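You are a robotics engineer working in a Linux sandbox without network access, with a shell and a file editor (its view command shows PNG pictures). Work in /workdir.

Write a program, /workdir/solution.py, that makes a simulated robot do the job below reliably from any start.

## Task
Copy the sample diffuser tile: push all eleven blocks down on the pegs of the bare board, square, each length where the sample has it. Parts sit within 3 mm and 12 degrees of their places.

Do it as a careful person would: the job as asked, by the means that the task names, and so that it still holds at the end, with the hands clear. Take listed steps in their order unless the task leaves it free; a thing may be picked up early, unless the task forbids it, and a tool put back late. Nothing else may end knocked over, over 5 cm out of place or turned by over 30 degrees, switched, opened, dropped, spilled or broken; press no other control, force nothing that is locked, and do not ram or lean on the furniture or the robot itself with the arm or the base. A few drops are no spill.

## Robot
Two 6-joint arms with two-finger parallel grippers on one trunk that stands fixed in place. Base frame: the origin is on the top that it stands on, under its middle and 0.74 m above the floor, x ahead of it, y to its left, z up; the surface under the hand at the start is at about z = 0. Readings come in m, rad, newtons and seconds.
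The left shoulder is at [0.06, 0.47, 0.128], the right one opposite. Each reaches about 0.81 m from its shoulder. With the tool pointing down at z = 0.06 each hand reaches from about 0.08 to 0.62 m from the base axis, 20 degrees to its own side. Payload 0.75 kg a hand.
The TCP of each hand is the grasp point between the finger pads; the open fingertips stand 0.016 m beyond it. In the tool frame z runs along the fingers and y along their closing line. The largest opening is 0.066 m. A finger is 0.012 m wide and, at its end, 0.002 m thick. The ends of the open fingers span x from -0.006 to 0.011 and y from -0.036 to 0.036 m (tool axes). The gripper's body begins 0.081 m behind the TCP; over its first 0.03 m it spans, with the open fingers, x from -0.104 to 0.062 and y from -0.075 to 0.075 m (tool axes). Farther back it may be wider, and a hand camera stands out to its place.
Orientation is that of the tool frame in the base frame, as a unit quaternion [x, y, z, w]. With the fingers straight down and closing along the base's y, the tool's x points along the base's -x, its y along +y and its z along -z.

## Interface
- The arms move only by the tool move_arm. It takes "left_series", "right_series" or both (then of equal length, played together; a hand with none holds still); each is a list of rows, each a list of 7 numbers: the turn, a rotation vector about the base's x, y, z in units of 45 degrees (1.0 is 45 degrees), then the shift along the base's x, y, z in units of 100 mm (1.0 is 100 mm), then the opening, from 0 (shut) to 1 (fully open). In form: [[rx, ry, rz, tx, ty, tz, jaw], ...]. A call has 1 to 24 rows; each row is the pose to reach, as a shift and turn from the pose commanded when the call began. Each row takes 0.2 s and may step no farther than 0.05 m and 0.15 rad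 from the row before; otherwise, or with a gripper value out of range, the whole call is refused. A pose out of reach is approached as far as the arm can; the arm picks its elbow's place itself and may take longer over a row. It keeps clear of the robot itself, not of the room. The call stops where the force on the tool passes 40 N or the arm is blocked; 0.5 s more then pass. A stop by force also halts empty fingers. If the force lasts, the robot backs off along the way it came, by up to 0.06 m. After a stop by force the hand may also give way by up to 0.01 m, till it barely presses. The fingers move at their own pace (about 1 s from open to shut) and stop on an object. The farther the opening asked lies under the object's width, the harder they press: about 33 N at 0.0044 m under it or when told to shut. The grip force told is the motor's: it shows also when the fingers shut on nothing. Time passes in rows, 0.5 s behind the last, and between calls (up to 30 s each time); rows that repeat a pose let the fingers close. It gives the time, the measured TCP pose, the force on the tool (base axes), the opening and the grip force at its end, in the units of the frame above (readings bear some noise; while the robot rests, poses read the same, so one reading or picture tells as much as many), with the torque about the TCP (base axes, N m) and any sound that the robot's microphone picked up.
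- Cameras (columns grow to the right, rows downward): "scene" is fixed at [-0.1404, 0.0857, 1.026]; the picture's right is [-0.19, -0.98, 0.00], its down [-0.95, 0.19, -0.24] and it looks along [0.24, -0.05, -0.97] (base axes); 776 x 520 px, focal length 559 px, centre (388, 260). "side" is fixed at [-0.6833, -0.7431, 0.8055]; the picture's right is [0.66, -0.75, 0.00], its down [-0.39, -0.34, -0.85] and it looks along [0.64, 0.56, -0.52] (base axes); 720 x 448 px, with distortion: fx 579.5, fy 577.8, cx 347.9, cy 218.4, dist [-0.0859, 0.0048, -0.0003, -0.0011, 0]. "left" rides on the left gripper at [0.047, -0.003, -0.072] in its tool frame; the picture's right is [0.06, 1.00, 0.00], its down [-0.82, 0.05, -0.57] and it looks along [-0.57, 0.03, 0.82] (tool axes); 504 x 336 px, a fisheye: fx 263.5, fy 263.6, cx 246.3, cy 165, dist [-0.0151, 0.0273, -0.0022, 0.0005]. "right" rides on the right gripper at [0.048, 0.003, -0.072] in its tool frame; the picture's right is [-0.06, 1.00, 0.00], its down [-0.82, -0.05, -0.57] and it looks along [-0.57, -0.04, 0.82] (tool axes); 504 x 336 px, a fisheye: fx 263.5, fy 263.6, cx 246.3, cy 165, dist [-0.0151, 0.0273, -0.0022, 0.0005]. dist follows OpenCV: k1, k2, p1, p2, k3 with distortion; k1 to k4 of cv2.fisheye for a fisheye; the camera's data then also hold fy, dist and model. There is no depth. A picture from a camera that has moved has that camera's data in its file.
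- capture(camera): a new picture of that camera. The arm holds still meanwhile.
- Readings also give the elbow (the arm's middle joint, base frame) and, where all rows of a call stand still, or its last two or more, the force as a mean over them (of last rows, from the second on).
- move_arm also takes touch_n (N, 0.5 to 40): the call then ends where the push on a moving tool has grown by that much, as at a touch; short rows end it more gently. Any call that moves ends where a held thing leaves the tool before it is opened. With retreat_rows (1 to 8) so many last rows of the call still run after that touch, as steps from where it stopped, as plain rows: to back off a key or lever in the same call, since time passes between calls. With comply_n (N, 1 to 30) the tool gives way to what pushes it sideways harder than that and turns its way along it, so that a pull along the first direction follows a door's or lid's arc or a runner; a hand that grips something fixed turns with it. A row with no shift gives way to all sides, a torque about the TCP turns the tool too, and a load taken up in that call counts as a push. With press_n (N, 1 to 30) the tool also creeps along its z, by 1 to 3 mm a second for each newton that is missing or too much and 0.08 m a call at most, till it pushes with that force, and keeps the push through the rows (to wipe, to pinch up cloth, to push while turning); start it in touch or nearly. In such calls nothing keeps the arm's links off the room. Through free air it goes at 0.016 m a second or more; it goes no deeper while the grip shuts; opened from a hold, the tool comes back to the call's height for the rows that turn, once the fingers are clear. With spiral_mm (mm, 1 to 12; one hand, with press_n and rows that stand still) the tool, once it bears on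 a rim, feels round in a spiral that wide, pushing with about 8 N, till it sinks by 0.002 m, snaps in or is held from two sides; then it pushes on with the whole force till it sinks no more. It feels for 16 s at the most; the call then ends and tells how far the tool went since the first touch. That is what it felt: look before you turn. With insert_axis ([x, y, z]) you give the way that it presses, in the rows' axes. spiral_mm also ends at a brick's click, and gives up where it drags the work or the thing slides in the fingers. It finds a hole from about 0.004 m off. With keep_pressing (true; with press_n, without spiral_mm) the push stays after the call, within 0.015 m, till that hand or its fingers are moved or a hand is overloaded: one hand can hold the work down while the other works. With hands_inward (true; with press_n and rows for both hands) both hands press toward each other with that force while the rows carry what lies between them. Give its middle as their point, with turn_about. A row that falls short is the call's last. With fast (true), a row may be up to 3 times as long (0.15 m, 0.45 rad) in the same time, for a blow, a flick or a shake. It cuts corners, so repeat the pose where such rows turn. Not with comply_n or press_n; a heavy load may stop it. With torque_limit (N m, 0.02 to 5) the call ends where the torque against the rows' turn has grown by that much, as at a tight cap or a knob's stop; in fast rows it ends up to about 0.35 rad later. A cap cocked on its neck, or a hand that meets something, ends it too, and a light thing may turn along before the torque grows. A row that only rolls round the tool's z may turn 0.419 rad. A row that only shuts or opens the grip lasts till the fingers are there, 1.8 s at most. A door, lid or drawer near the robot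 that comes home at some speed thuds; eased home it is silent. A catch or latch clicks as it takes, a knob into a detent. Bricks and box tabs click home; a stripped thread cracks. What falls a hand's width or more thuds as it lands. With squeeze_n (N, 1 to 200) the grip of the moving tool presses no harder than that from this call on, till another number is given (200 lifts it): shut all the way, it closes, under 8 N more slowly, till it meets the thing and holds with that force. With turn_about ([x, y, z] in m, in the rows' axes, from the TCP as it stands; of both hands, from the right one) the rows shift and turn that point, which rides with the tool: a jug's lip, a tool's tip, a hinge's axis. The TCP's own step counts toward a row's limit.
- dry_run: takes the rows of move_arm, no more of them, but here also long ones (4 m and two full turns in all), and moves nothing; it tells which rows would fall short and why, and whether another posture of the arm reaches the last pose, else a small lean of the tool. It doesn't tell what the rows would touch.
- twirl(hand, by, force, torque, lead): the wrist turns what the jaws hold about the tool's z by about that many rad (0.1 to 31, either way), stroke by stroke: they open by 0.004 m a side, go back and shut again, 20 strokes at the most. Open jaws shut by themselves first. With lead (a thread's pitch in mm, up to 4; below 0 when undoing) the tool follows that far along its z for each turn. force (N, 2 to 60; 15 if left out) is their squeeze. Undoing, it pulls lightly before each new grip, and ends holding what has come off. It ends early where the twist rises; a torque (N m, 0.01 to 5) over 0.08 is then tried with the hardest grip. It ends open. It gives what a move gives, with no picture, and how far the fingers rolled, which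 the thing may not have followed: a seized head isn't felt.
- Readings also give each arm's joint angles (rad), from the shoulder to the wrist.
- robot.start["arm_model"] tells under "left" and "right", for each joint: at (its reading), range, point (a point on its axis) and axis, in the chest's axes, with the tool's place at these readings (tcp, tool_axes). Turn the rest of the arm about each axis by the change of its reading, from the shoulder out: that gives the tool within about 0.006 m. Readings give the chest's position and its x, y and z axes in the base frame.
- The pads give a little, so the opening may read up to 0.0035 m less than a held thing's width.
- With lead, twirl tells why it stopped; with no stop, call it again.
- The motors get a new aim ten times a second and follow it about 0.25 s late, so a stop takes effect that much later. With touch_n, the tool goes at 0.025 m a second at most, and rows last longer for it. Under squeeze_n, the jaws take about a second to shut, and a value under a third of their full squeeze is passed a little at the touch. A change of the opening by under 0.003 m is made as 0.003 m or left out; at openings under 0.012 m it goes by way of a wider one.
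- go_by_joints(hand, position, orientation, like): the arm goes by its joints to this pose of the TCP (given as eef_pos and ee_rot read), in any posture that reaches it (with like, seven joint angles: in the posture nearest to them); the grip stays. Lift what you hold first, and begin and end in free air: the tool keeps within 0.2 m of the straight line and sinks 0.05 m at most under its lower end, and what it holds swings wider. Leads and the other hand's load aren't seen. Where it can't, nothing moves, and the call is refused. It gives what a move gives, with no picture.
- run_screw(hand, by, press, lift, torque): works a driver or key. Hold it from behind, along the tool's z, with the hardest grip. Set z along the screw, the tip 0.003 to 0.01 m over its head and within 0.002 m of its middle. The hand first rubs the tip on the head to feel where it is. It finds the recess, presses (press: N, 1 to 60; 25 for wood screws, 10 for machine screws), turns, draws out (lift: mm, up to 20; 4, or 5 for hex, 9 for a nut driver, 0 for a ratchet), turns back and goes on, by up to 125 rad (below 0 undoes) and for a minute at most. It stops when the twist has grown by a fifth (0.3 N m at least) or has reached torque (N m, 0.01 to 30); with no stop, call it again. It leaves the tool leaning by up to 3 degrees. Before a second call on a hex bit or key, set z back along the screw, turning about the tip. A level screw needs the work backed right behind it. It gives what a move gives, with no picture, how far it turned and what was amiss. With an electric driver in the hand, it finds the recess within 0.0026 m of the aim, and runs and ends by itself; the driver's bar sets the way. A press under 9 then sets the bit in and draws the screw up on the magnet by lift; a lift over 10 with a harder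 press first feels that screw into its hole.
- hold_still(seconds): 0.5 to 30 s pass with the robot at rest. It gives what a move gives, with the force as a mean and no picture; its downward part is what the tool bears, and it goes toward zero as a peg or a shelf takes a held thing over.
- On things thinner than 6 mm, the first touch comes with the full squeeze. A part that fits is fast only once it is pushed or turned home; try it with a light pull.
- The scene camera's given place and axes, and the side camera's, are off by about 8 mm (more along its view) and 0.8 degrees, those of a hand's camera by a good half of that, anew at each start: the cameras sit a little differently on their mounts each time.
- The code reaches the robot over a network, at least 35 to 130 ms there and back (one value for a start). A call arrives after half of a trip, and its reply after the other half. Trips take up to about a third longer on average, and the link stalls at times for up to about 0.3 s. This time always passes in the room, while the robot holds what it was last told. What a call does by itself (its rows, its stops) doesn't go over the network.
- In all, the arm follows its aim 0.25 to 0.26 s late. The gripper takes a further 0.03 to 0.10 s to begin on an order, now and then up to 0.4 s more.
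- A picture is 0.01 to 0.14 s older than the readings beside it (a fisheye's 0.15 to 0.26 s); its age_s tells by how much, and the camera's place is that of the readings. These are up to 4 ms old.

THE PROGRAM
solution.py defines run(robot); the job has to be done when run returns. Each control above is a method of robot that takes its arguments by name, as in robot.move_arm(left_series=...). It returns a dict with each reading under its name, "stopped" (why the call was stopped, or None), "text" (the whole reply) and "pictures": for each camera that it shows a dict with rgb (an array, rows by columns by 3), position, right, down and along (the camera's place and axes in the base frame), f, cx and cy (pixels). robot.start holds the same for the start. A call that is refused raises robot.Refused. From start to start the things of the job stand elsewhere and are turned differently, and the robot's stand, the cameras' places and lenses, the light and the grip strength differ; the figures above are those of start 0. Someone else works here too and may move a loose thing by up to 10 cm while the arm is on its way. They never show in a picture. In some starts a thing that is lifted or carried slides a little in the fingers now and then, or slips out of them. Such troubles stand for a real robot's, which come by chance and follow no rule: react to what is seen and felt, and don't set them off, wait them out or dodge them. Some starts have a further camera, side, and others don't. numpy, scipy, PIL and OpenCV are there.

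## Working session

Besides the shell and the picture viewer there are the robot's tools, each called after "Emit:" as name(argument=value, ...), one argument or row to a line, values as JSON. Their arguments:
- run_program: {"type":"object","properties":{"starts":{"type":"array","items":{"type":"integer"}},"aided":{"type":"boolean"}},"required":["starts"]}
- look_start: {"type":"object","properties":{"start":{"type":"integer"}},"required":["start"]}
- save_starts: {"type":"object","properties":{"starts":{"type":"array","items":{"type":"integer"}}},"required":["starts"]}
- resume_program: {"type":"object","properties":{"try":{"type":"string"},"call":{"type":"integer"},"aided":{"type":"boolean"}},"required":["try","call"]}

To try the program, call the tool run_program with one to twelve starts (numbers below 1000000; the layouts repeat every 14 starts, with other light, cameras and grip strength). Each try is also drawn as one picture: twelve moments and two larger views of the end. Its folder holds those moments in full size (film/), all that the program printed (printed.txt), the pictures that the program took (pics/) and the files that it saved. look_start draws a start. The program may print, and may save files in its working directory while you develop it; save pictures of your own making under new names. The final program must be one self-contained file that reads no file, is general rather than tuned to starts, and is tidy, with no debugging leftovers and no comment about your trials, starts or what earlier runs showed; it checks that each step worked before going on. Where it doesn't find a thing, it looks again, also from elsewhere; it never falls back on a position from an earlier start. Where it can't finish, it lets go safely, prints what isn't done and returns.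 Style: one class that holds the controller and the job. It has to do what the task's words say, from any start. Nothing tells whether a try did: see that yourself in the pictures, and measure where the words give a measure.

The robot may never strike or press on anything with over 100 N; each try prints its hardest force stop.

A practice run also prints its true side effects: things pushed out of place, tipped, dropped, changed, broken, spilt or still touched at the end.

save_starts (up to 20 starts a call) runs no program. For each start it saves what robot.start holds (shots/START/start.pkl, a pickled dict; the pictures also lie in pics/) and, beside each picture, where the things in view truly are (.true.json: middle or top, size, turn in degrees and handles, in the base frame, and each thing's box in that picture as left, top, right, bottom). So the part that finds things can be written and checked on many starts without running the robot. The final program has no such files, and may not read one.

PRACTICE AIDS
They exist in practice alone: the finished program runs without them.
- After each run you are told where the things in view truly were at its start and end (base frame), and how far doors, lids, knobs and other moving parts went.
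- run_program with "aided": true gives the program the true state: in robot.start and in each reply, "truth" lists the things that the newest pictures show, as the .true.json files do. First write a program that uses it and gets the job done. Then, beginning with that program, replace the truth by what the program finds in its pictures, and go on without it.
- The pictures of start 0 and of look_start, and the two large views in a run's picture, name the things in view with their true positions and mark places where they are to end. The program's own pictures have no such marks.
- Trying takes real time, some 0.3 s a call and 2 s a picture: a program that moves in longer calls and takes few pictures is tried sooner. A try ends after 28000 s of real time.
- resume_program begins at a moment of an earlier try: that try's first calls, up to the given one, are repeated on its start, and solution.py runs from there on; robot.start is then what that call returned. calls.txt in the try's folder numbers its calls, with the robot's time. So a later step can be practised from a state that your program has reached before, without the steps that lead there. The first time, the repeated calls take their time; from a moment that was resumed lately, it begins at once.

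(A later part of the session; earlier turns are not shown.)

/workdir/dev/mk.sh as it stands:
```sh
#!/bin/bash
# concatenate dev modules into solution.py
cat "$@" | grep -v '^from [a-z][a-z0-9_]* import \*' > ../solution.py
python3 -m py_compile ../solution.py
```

Emit:
save_starts(
  starts=[320,321,322,323,324,325,326,327,328,329,330,331,332,333,334,335,336,337,338,339],
)

```text
shots/320: start.pkl, pics/000_scene.true.json, pics/000_right.true.json, pics/000_left.true.json, pics/000_side.true.json
shots/321: start.pkl, pics/000_scene.true.json, pics/000_right.true.json, pics/000_left.true.json, pics/000_side.true.json
shots/322: start.pkl, pics/000_scene.true.json, pics/000_right.true.json, pics/000_left.true.json, pics/000_side.true.json
shots/323: start.pkl, pics/000_scene.true.json, pics/000_right.true.json, pics/000_left.true.json, pics/000_side.true.json
shots/324: start.pkl, pics/000_scene.true.json, pics/000_right.true.json, pics/000_left.true.json, pics/000_side.true.json
shots/325: start.pkl, pics/000_scene.true.json, pics/000_right.true.json, pics/000_left.true.json, pics/000_side.true.json
shots/326: start.pkl, pics/000_scene.true.json, pics/000_right.true.json, pics/000_left.true.json, pics/000_side.true.json
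shots/327: start.pkl, pics/000_scene.true.json, pics/000_right.true.json, pics/000_left.true.json, pics/000_side.true.json
shots/328: start.pkl, pics/000_scene.true.json, pics/000_right.true.json, pics/000_left.true.json, pics/000_side.true.json
shots/329: start.pkl, pics/000_scene.true.json, pics/000_right.true.json, pics/000_left.true.json, pics/000_side.true.json
shots/330: start.pkl, pics/000_scene.true.json, pics/000_right.true.json, pics/000_left.true.json, pics/000_side.true.json
shots/331: start.pkl, pics/000_scene.true.json, pics/000_right.true.json, pics/000_left.true.json, pics/000_side.true.json
shots/332: start.pkl, pics/000_scene.true.json, pics/000_right.true.json, pics/000_left.true.json, pics/000_side.true.json
shots/333: start.pkl, pics/000_scene.true.json, pics/000_right.true.json, pics/000_left.true.json, pics/000_side.true.json
shots/334: start.pkl, pics/000_scene.true.json, pics/000_right.true.json, pics/000_left.true.json, pics/000_side.true.json
shots/335: start.pkl, pics/000_scene.true.json, pics/000_right.true.json, pics/000_left.true.json, pics/000_side.true.json
shots/336: start.pkl, pics/000_scene.true.json, pics/000_right.true.json, pics/000_left.true.json, pics/000_side.true.json
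shots/337: start.pkl, pics/000_scene.true.json, pics/000_right.true.json, pics/000_left.true.json, pics/000_side.true.json
shots/338: start.pkl, pics/000_scene.true.json, pics/000_right.true.json, pics/000_left.true.json, pics/000_side.true.json
shots/339: start.pkl, pics/000_scene.true.json, pics/000_right.true.json, pics/000_left.true.json, pics/000_side.true.json
```

Emit:
save_starts(
  starts=[340,341,342,343,344,345,346,347,348,349,350,351,352,353,354,355,356,357,358,359],
)

```text
shots/340: start.pkl, pics/000_scene.true.json, pics/000_right.true.json, pics/000_left.true.json, pics/000_side.true.json
shots/341: start.pkl, pics/000_scene.true.json, pics/000_right.true.json, pics/000_left.true.json, pics/000_side.true.json
shots/342: start.pkl, pics/000_scene.true.json, pics/000_right.true.json, pics/000_left.true.json, pics/000_side.true.json
shots/343: start.pkl, pics/000_scene.true.json, pics/000_right.true.json, pics/000_left.true.json, pics/000_side.true.json
shots/344: start.pkl, pics/000_scene.true.json, pics/000_right.true.json, pics/000_left.true.json, pics/000_side.true.json
shots/345: start.pkl, pics/000_scene.true.json, pics/000_right.true.json, pics/000_left.true.json, pics/000_side.true.json
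shots/346: start.pkl, pics/000_scene.true.json, pics/000_right.true.json, pics/000_left.true.json, pics/000_side.true.json
shots/347: start.pkl, pics/000_scene.true.json, pics/000_right.true.json, pics/000_left.true.json, pics/000_side.true.json
shots/348: start.pkl, pics/000_scene.true.json, pics/000_right.true.json, pics/000_left.true.json, pics/000_side.true.json
shots/349: start.pkl, pics/000_scene.true.json, pics/000_right.true.json, pics/000_left.true.json, pics/000_side.true.json
shots/350: start.pkl, pics/000_scene.true.json, pics/000_right.true.json, pics/000_left.true.json, pics/000_side.true.json
shots/351: start.pkl, pics/000_scene.true.json, pics/000_right.true.json, pics/000_left.true.json, pics/000_side.true.json
shots/352: start.pkl, pics/000_scene.true.json, pics/000_right.true.json, pics/000_left.true.json, pics/000_side.true.json
shots/353: start.pkl, pics/000_scene.true.json, pics/000_right.true.json, pics/000_left.true.json, pics/000_side.true.json
shots/354: start.pkl, pics/000_scene.true.json, pics/000_right.true.json, pics/000_left.true.json, pics/000_side.true.json
shots/355: start.pkl, pics/000_scene.true.json, pics/000_right.true.json, pics/000_left.true.json, pics/000_side.true.json
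shots/356: start.pkl, pics/000_scene.true.json, pics/000_right.true.json, pics/000_left.true.json, pics/000_side.true.json
shots/357: start.pkl, pics/000_scene.true.json, pics/000_right.true.json, pics/000_left.true.json, pics/000_side.true.json
shots/358: start.pkl, pics/000_scene.true.json, pics/000_right.true.json, pics/000_left.true.json, pics/000_side.true.json
shots/359: start.pkl, pics/000_scene.true.json, pics/000_right.true.json, pics/000_left.true.json, pics/000_side.true.json
```

Emit:
save_starts(
  starts=[360,361,362,363,364,365,366,367,368,369,370,371,372,373,374,375,376,377,378,379],
)

```text
shots/360: start.pkl, pics/000_scene.true.json, pics/000_right.true.json, pics/000_left.true.json, pics/000_side.true.json
shots/361: start.pkl, pics/000_scene.true.json, pics/000_right.true.json, pics/000_left.true.json, pics/000_side.true.json
shots/362: start.pkl, pics/000_scene.true.json, pics/000_right.true.json, pics/000_left.true.json, pics/000_side.true.json
shots/363: start.pkl, pics/000_scene.true.json, pics/000_right.true.json, pics/000_left.true.json, pics/000_side.true.json
shots/364: start.pkl, pics/000_scene.true.json, pics/000_right.true.json, pics/000_left.true.json, pics/000_side.true.json
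shots/365: start.pkl, pics/000_scene.true.json, pics/000_right.true.json, pics/000_left.true.json, pics/000_side.true.json
shots/366: start.pkl, pics/000_scene.true.json, pics/000_right.true.json, pics/000_left.true.json, pics/000_side.true.json
shots/367: start.pkl, pics/000_scene.true.json, pics/000_right.true.json, pics/000_left.true.json, pics/000_side.true.json
shots/368: start.pkl, pics/000_scene.true.json, pics/000_right.true.json, pics/000_left.true.json, pics/000_side.true.json
shots/369: start.pkl, pics/000_scene.true.json, pics/000_right.true.json, pics/000_left.true.json, pics/000_side.true.json
shots/370: start.pkl, pics/000_scene.true.json, pics/000_right.true.json, pics/000_left.true.json, pics/000_side.true.json
shots/371: start.pkl, pics/000_scene.true.json, pics/000_right.true.json, pics/000_left.true.json, pics/000_side.true.json
shots/372: start.pkl, pics/000_scene.true.json, pics/000_right.true.json, pics/000_left.true.json, pics/000_side.true.json
shots/373: start.pkl, pics/000_scene.true.json, pics/000_right.true.json, pics/000_left.true.json, pics/000_side.true.json
shots/374: start.pkl, pics/000_scene.true.json, pics/000_right.true.json, pics/000_left.true.json, pics/000_side.true.json
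shots/375: start.pkl, pics/000_scene.true.json, pics/000_right.true.json, pics/000_left.true.json, pics/000_side.true.json
shots/376: start.pkl, pics/000_scene.true.json, pics/000_right.true.json, pics/000_left.true.json, pics/000_side.true.json
shots/377: start.pkl, pics/000_scene.true.json, pics/000_right.true.json, pics/000_left.true.json, pics/000_side.true.json
shots/378: start.pkl, pics/000_scene.true.json, pics/000_right.true.json, pics/000_left.true.json, pics/000_side.true.json
shots/379: start.pkl, pics/000_scene.true.json, pics/000_right.true.json, pics/000_left.true.json, pics/000_side.true.json
```

Emit:
save_starts(
  starts=[380,381,382,383,384,385,386,387,388,389,390,391,392,393,394,395,396,397,398,399],
)

```text
shots/380: start.pkl, pics/000_scene.true.json, pics/000_right.true.json, pics/000_left.true.json, pics/000_side.true.json
shots/381: start.pkl, pics/000_scene.true.json, pics/000_right.true.json, pics/000_left.true.json, pics/000_side.true.json
shots/382: start.pkl, pics/000_scene.true.json, pics/000_right.true.json, pics/000_left.true.json, pics/000_side.true.json
shots/383: start.pkl, pics/000_scene.true.json, pics/000_right.true.json, pics/000_left.true.json, pics/000_side.true.json
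shots/384: start.pkl, pics/000_scene.true.json, pics/000_right.true.json, pics/000_left.true.json, pics/000_side.true.json
shots/385: start.pkl, pics/000_scene.true.json, pics/000_right.true.json, pics/000_left.true.json, pics/000_side.true.json
shots/386: start.pkl, pics/000_scene.true.json, pics/000_right.true.json, pics/000_left.true.json, pics/000_side.true.json
shots/387: start.pkl, pics/000_scene.true.json, pics/000_right.true.json, pics/000_left.true.json, pics/000_side.true.json
shots/388: start.pkl, pics/000_scene.true.json, pics/000_right.true.json, pics/000_left.true.json, pics/000_side.true.json
shots/389: start.pkl, pics/000_scene.true.json, pics/000_right.true.json, pics/000_left.true.json, pics/000_side.true.json
shots/390: start.pkl, pics/000_scene.true.json, pics/000_right.true.json, pics/000_left.true.json, pics/000_side.true.json
shots/391: start.pkl, pics/000_scene.true.json, pics/000_right.true.json, pics/000_left.true.json, pics/000_side.true.json
shots/392: start.pkl, pics/000_scene.true.json, pics/000_right.true.json, pics/000_left.true.json, pics/000_side.true.json
shots/393: start.pkl, pics/000_scene.true.json, pics/000_right.true.json, pics/000_left.true.json, pics/000_side.true.json
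shots/394: start.pkl, pics/000_scene.true.json, pics/000_right.true.json, pics/000_left.true.json, pics/000_side.true.json
shots/395: start.pkl, pics/000_scene.true.json, pics/000_right.true.json, pics/000_left.true.json, pics/000_side.true.json
shots/396: start.pkl, pics/000_scene.true.json, pics/000_right.true.json, pics/000_left.true.json, pics/000_side.true.json
shots/397: start.pkl, pics/000_scene.true.json, pics/000_right.true.json, pics/000_left.true.json, pics/000_side.true.json
shots/398: start.pkl, pics/000_scene.true.json, pics/000_right.true.json, pics/000_left.true.json, pics/000_side.true.json
shots/399: start.pkl, pics/000_scene.true.json, pics/000_right.true.json, pics/000_left.true.json, pics/000_side.true.json
```

```bash
cd /workdir; ls; cat mk.sh; wc -l src/*; cat src/a_head.py
```

```text
__pycache__
dev
final.py
final_037.py
final_049.py
mk.sh
pics
runs
shots
solution.py
src
src_v1
src_v2
src_v3
src_v4
src_v5
src_v6
src_v7
start0
tmp
#!/bin/bash
cd /workdir
cat src/a_head.py src/b_see.py src/c_job.py src/d_look.py src/e_work.py > final.py
cat final.py dev/dbg.py dev/dbg2.py > solution.py
sed "s/^TRACE = .*/import sys; TRACE = sys.stdout/" solution.py > dev/lib.py
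python3 -m py_compile solution.py
  329 src/a_head.py
  430 src/b_see.py
  191 src/c_job.py
  245 src/d_look.py
  431 src/e_work.py
 1626 total
"""Copy the sample diffuser tile: seat all eleven blocks on the pegs of the bare board.

The program keeps a map of the table. Each picture is fitted to that map by the edges of the blocks and
the board, which gives the true place of the hand and of the block that it holds. Blocks are seated from
short to long, so that the fingers always stay above the neighbours.
"""
import itertools
from types import SimpleNamespace as Record

import cv2
import numpy as np
from scipy.ndimage import maximum_filter1d
from scipy.optimize import linear_sum_assignment
from scipy.spatial.transform import Rotation

# The kit, in metres. A block's frame lies in the middle of its drilled end, with z along its length.
SIDE = 0.036
LENGTH = {'beige': 0.030, 'orange': 0.055, 'teal': 0.080, 'brown': 0.105}
PLATE = (0.138, 0.176, 0.018)
PEG_HEIGHT, PEG_RADIUS = 0.012, 0.0038
CELLS = np.array([(0.038 * i, 0.038 * j, PLATE[2]) for i in (1, 0, -1) for j in (1.5, 0.5, -0.5, -1.5)])
TABLE = ((-0.09, 0.58), (-0.55, 0.55))
CARTON = (0.16, 0.24, 0.12)
SIGN_STEPS = ((0.0, 0.16, 0.07), (0.017, 0.126, 0.14), (0.027, 0.066, 0.213))  # middle, depth, height
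SIGN_WIDTH = 0.22
SIGN_FACE, SIGN_MIDDLE = np.array([(0.70, 0, 1.10), (0, 1.32, 0)]), (-0.026, 0, 0.10)  # where it shows the cells

# Colours relative to the table: chroma (log R/G, log G/B) from and to, its spread, log brightness range.
PAINT = (('table', (-0.01, -0.03), (0.02, 0.03), 0.045, (-0.9, 0.5)),
         ('dark', (-0.02, -0.03), (0.07, 0.09), 0.07, (-4.0, -0.9)),
         ('beige', (0.06, 0.15), (0.13, 0.28), 0.045, (-1.0, 0.7)),
         ('beige', (0.13, 0.28), (0.22, 0.44), 0.045, (-1.6, -0.1)),
         ('orange', (0.21, 0.40), (0.35, 0.60), 0.055, (-0.2, 0.4)),
         ('orange', (0.35, 0.58), (0.65, 0.95), 0.08, (-1.8, 0.2)),
         ('brown', (0.24, 0.17), (0.46, 0.36), 0.05, (-2.4, -0.3)),
         ('teal', (-0.35, 0.01), (-1.2, 0.08), 0.09, (-2.2, 0.3)))
BLENDS = {'card': ['beige', 'orange'], 'kit': list(LENGTH)}
MISTAKEN = {'beige': ['orange', 'brown', 'glare'], 'orange': ['beige', 'brown', 'glare'],
            'brown': ['orange', 'beige', 'dark'], 'teal': ['dark']}  # what a paint can pass for in shade or glare

# The robot. FINGER is the outline of one shut finger as the hand camera sees it, in the tool frame.
JOINTS = [0, 1, 3, 4, 5, 6]
FINGERTIP, PAD = 0.016, 0.010  # how far beyond the TCP the fingers end, and where they bear
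GRIP_DEPTH = 0.014  # how far below a block's top they bear
FULL_OPENING, OPENING = 0.066, 0.057
FINGER = 1e-3 * np.array([(-31.6, -7.1, -60), (-5, 0, 16), (5, 0, 16), (5, -1.3, 16), (14, -21.8, -30),
                          (21, -22, -42), (21, -90, -42), (-10, -90, -90), (-40, -9.3, -84)])
SAG = 1e-3 * np.array([0, -18, -3, 0, 0, 0])  # first guess of the aim that each joint needs to stay put (rad)
PLAY = 1e-3 * np.array([4, 12, 8.5, 1.5, 2.5, 4])  # and of its friction lag
SCATTER = 1e-3 * np.array([1.2, 2.5, 3, 1.5, 3, 2])  # how far from its aim a joint comes to rest
MISREADING = np.repeat([0.035, 0.005], [6, 3])  # how far off the joints (rad) and the arm's place (m) may be
# Ways to hold a block: the hand's lean from its length toward the camera (degrees), and the cost of that.
ALONG = ((0, 0), (12, 1), (24, 2.5), (-12, 2.5), (-24, 5), (36, 6))
ASLANT = ((55, 0), (65, 0.5), (45, 0.5), (75, 1.5), (-35, 2), (-45, 3))
STEEP = ((48, 7), (60, 8), (-36, 7), (-48, 8))
ACROSS = tuple((side * (90 + lean), abs(lean) / 15) for side in (1, -1) for lean in range(-30, 31, 15))
# Looser holds, to free a block: how far the pads stop short, and a sideways lean that tips the block up.
LOOSER = ((0, 0), (0.005, 0), (0.01, 0), (0.015, 0), (0.007, -12), (0.007, 12), (0.007, -24), (0.007, 24))
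CLEARANCE, SLIDE = 0.022, 0.014  # room left under a travelling hand, and more under a block that may slide
APPROACH = 0.07  # from how high a hand comes down on a block
SHOULDER_RADIUS = 0.085
# Places to look from, for the left hand, each with its yaw and its lean ahead (degrees).
AHEAD = ((0.29, 0.35, 0.33), 0, 24)
STATIONS = (((0.15, 0.08, 0.21), -70, 0), ((0.06, 0.29, 0.24), -90, 0), ((0.2, 0.3, 0.24), -60, 0),
            ((0.22, 0.2, 0.24), 150, 0), ((0.2, 0.3, 0.24), 20, 0), AHEAD)
REST = np.array([0.25, 0.47, 0.27])
DOWN = np.diag([-1.0, 1.0, -1.0, 1.0])
UP = np.array([0.0, 0.0, 1.0])
DEGREE = np.pi / 180
QUARTERS = np.array([np.linalg.matrix_power([[0, -1, 0, 0], [1, 0, 0, 0], [0, 0, 1, 0], [0, 0, 0, 1]], n)
                     for n in range(4)])


# ---------------------------------------------------------------------------------------------- geometry

def pose(position=(0, 0, 0), rotation=(0, 0, 0)):
    """A 4x4 pose (or a stack of them) from a position and a rotation vector."""
    position, rotation = np.broadcast_arrays(np.asarray(position, float), np.asarray(rotation, float))
    T = np.tile(np.eye(4), position.shape[:-1] + (1, 1))
    T[..., :3, :3] = Rotation.from_rotvec(np.array(rotation).reshape(-1, 3)).as_matrix().reshape(T[..., :3, :3].shape)
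    T[..., :3, 3] = position
    return T


def frame(axes, position):
    """The pose whose x, y and z axes are nearest to the given ones."""
    u, _, v = np.linalg.svd(np.transpose(axes))
    T = pose(position)
    T[:3, :3] = u @ v
    return T


def on_table(x, y, yaw):
    return pose((x, y, 0), yaw * UP)


def raised(T, height):
    return pose(height * UP) @ T


def invert(T):
    return np.linalg.inv(T)


def apply(T, points):
    return np.asarray(points) @ np.swapaxes(T[..., :3, :3], -1, -2) + T[..., None, :3, 3]


def gap(A, B):
    """The shift and the turn, along the base's axes, that take pose B to pose A."""
    turn = Rotation.from_matrix(A[..., :3, :3] @ np.swapaxes(B[..., :3, :3], -1, -2)).as_rotvec()
    return np.concatenate([A[..., :3, 3] - B[..., :3, 3], turn], -1)


def shifted(T, change, pivot=None):
    """Pose T after a shift and a turn about the pivot (its own origin if none is given)."""
    pivot = T[..., :3, 3] if pivot is None else pivot
    return pose(pivot + change[..., :3], change[..., 3:]) @ pose(-pivot) @ T


def strides(changes):
    """The lengths of shifts and turns, in steps of 3 cm or 0.1 rad."""
    return np.maximum(np.linalg.norm(changes[:, :3], axis=1) / 0.03, np.linalg.norm(changes[:, 3:], axis=1) / 0.1)


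def in_steps(poses):
    """Poses along the line through the given ones, a step apart at most; the first is left out."""
    changes = gap(poses[1:], poses[:-1])
    marks = np.r_[0, np.cumsum(strides(changes) + 1e-9)]
    places = np.interp(np.linspace(0, marks[-1], int(marks[-1]) + 2)[1:], marks, np.arange(len(poses)))
    index = np.minimum(places.astype(int), len(changes) - 1)
    return shifted(poses[index], changes[index] * (places - index)[:, None])


def yaw_of(T):
    return np.arctan2(T[1, 0], T[0, 0])


def wrapped(angle, period=np.pi / 2):
    return (angle + period / 2) % period - period / 2


def grid(*axes):
    return np.stack(np.meshgrid(*axes, indexing='ij'), -1)


def box(kind, size, T):
    """A body: a box that stands on its frame. The tag makes bodies compare by identity."""
    half = np.array([size[0] / 2, size[1] / 2, 0])
    return Record(tag=object(), kind=kind, T=T, low=-half, high=half + size[2] * UP, pegs=[], seen=0,
                  inverted=False, doubtful=True, tumbled=False, hole_unknown=False)


def block(kind, T):
    return box(kind, (SIDE, SIDE, LENGTH[kind]), T)


def corners(body):
    """The corners of a body, and of two cuts across its length."""
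    return apply(body.T, grid(*map(np.linspace, body.low, body.high, (2, 2, 4))).reshape(-1, 3))


def middle(body):
    return corners(body).mean(0)


def standing(body):
    return body.T[2, 2] > 0.7


def laid(kind):
    """The pose of a block that lies along x, about the origin."""
    return pose((-LENGTH[kind] / 2, 0, SIDE / 2), (0, np.pi / 2, 0))


def other_end(body):
    """The frame that a block would have if its other end were the drilled one."""
    return body.T @ pose(LENGTH[body.kind] * UP, (np.pi, 0, 0))


def unrolled(body):
    """A block's pose as the shutting fingers will find it: they roll one that lies on an edge toward flat."""
    roll = 0 if standing(body) else wrapped(np.arctan2(body.T[2, 0], body.T[2, 1]))
    return body.T @ pose(rotation=-np.clip(roll, -0.45, 0.45) * UP)


def settle(body, T):
    """Note where a block has come to rest. Unless it stands on its head, its frame is in its drilled end."""
    body.T = T
    if body.inverted and not standing(body):
        body.T, body.inverted = other_end(body), False


def hits(body, eye, rays):
    """How far along each ray it meets the body; infinite where it misses."""
    R = body.T[:3, :3]
    origin, direction = (eye - body.T[:3, 3]) @ R, rays @ R + 1e-12
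    a, b = (body.low - origin) / direction, (body.high - origin) / direction
    enter, leave = np.minimum(a, b).max(-1), np.maximum(a, b).min(-1)
    return np.where((enter < leave) & (enter > 0), enter, np.inf)


# -------------------------------------------------------------------------------------------- kinematics

def forward(arm, q):
    """Tool poses and Jacobians for a stack of joint angles."""
    T = pose(np.zeros((len(q), 3)))
    points, axes = [], []
    for point, axis, angle in zip(arm.points, arm.axes, (q - arm.at).T):
        points.append(apply(T, [point])[:, 0])
        axes.append(T[:, :3, :3] @ axis)
        T = T @ pose(point, angle[:, None] * axis) @ pose(-point)
    T = T @ arm.home
    columns = [np.c_[np.cross(axis, T[:, :3, 3] - point), axis] for point, axis in zip(points, axes)]
    return T, np.stack(columns, -1)


def corrected(arm, q, error):
    """The tool's pose and Jacobian when the joints, and then the arm's place, are off by these errors."""
    (T,), (J,) = forward(arm, (q + error[:6])[None])
    return pose(error[6:]) @ T, J


def inverse(arm, poses, seed=None, spare=0.15):
    """Joint angles for a stack of tool poses, and which poses are in reach with so many rad to spare."""
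    if seed is None:
        out, rest = poses[:, :2, 3] - arm.points[0, :2], arm.home[:2, 3] - arm.points[0, :2]
        swing = wrapped(np.arctan2(out[:, 1], out[:, 0]) - np.arctan2(rest[1], rest[0]), 2 * np.pi)
        q = np.tile([0.0, 0.2, 1.3, 0.0, 1.6, 0.0], (len(poses), 1))
        q[:, 0] = arm.at[0] + swing * arm.axes[0, 2]
        T, J = forward(arm, q)
        q[:, 5] = gap(poses, T)[:, 5] * J[:, 5, 5]
    else:
        q = np.broadcast_to(seed, (len(poses), 6)).copy()
    for _ in range(16):
        T, J = forward(arm, q)
        error = gap(poses, T)
        if np.abs(error).max() < 1e-6:
            break
        Jt = np.swapaxes(J, 1, 2)
        step = np.linalg.solve(Jt @ J + 1e-6 * np.eye(6), Jt @ error[..., None])[..., 0]
        q += step / np.maximum(1, np.abs(step).max(1, keepdims=True) / 0.4)
        q[:, 2] = np.maximum(q[:, 2], arm.limits[2, 0])
    if seed is None:
        q[:, 5] = wrapped(q[:, 5], 2 * np.pi)
    within = np.minimum(q - arm.limits[:, 0], arm.limits[:, 1] - q).min(1) > spare
    return q, within & (np.abs(error).max(1) < 1e-4)


def drawn_in(arm, poses, distance):
    """A stack of poses, moved level toward the arm's shoulder."""
    inward = (arm.points[0] - poses[:, :3, 3]) * (1, 1, 0)
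    return pose(distance * inward / np.linalg.norm(inward, axis=1, keepdims=True)) @ poses


def rest_pose(arm):
    return pose(REST * (1, arm.side, 1)) @ DOWN


def gripper_points(opening):
    """Points on the undersides of the fingers, the camera and the gripper's body, in the tool frame."""
    points = []
    for back in np.linspace(0, 0.07, 8):
        width, thickness = min(0.005 + 0.4 * back, 0.03), min(0.002 + 0.42 * back, 0.025)
        for x, y in ((-width, 0), (width, 0), (-0.9 * width, thickness), (0.7 * width, thickness)):
            points += [(x, side * (opening / 2 + y), FINGERTIP - back) for side in (-1, 1)]
    ends, layers = [-0.076, -0.055, 0.055, 0.076], [-0.081, -0.111]
    rail, motor = grid([-0.019, 0, 0.019], ends, [-0.071]), grid(np.linspace(-0.035, 0.035, 4), ends, layers)
    bracket = grid(np.linspace(-0.104, 0.062, 8), np.linspace(-0.04, 0.04, 4), layers)
    camera = grid([0.035, 0.06], [-0.015, 0.015], [-0.062])
    wrist = grid(*[np.linspace(-0.04, 0.04, 4)] * 2, np.arange(-0.135, -0.24, -0.025))
    wrist = wrist[np.abs(wrist[..., :2]).max(-1) > 0.03]
    return np.concatenate([points] + [part.reshape(-1, 3) for part in (rail, motor, bracket, camera, wrist)])


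def holds_on(kind, leans):
    """Sets of four tool poses, in a block's frame, that grip it with these leans, and the cost of each set.

    The pads bear near the top or, from the side, also at the middle or the foot.
    """
    heights, ways = [LENGTH[kind] - GRIP_DEPTH], []
    if leans == ACROSS and LENGTH[kind] > SIDE:
        heights = [LENGTH[kind] / 2, *heights, GRIP_DEPTH]
    for (pitch, cost), height in itertools.product(leans, heights):
        T = pose(height * UP) @ DOWN @ pose(rotation=(0, -pitch * DEGREE, 0)) @ pose(-PAD * UP)
        ways.append((QUARTERS @ T, cost + 40 * abs(height - heights[0])))
    return map(np.array, zip(*ways))


def between_pads(grip):
    """The nearest pose in the tool frame at which two sides of a block lie flat on the pads."""
    side = grip[:3, np.abs(grip[1, :2]).argmax()]
    T = shifted(grip, np.r_[0, 0, 0, np.cross(side, (0, np.sign(side[1]), 0))], PAD * UP)
    T[1, 3] = 0
    return T


def room(arm, poses, points):
    """How far, at each tool pose, points keep from the robot's leaning mast and from the arm's shoulder."""
    x, y, z = np.moveaxis(apply(poses, points), -1, 0)
    mast = np.minimum(np.hypot(x + 0.17 * z, y) - 0.013, np.maximum(np.hypot(x, y) - 0.038, z - 0.096))
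    shoulder = np.hypot(x - arm.points[0, 0], y - arm.points[0, 1])[..., points[:, 0] > -0.06] - SHOULDER_RADIUS
    return np.minimum(mast.min(-1), shoulder.min(-1))


def relief(bodies, margin):
    """A function that tells how high the bodies stand within the margin of any points."""
    origin, cell = np.array([-0.3, -0.7]), 0.002
    heights = np.zeros((700, 550), np.float32)
    pegs = [box('beige', (2 * PEG_RADIUS, 2 * PEG_RADIUS, PEG_HEIGHT), body.T @ pose(CELLS[peg]))
            for body in bodies for peg in body.pegs]
    for points in sorted(map(corners, bodies + pegs), key=lambda points: points[:, 2].max()):
        hull = cv2.convexHull(np.int32(np.round(16 * (points[:, :2] - origin) / cell)))
        cv2.fillConvexPoly(heights, hull, points[:, 2].max(), shift=4)
    width = 2 * int(margin / cell) + 1
    heights = cv2.dilate(heights, cv2.getStructuringElement(cv2.MORPH_ELLIPSE, (width, width)))

    def height_at(points):
        index = np.clip(np.round((points[..., :2] - origin) / cell).astype(int), 0, (549, 699))
        return heights[index[..., 1], index[..., 0]]
    return height_at


def vacant(points, bodies, margin):
    """Which points lie over the table, farther than the margin from all the bodies."""
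    low, high = np.transpose(TABLE)
    return ((points[..., :2] > low) & (points[..., :2] < high)).all(-1) & (relief(bodies, margin)(points) == 0)
```

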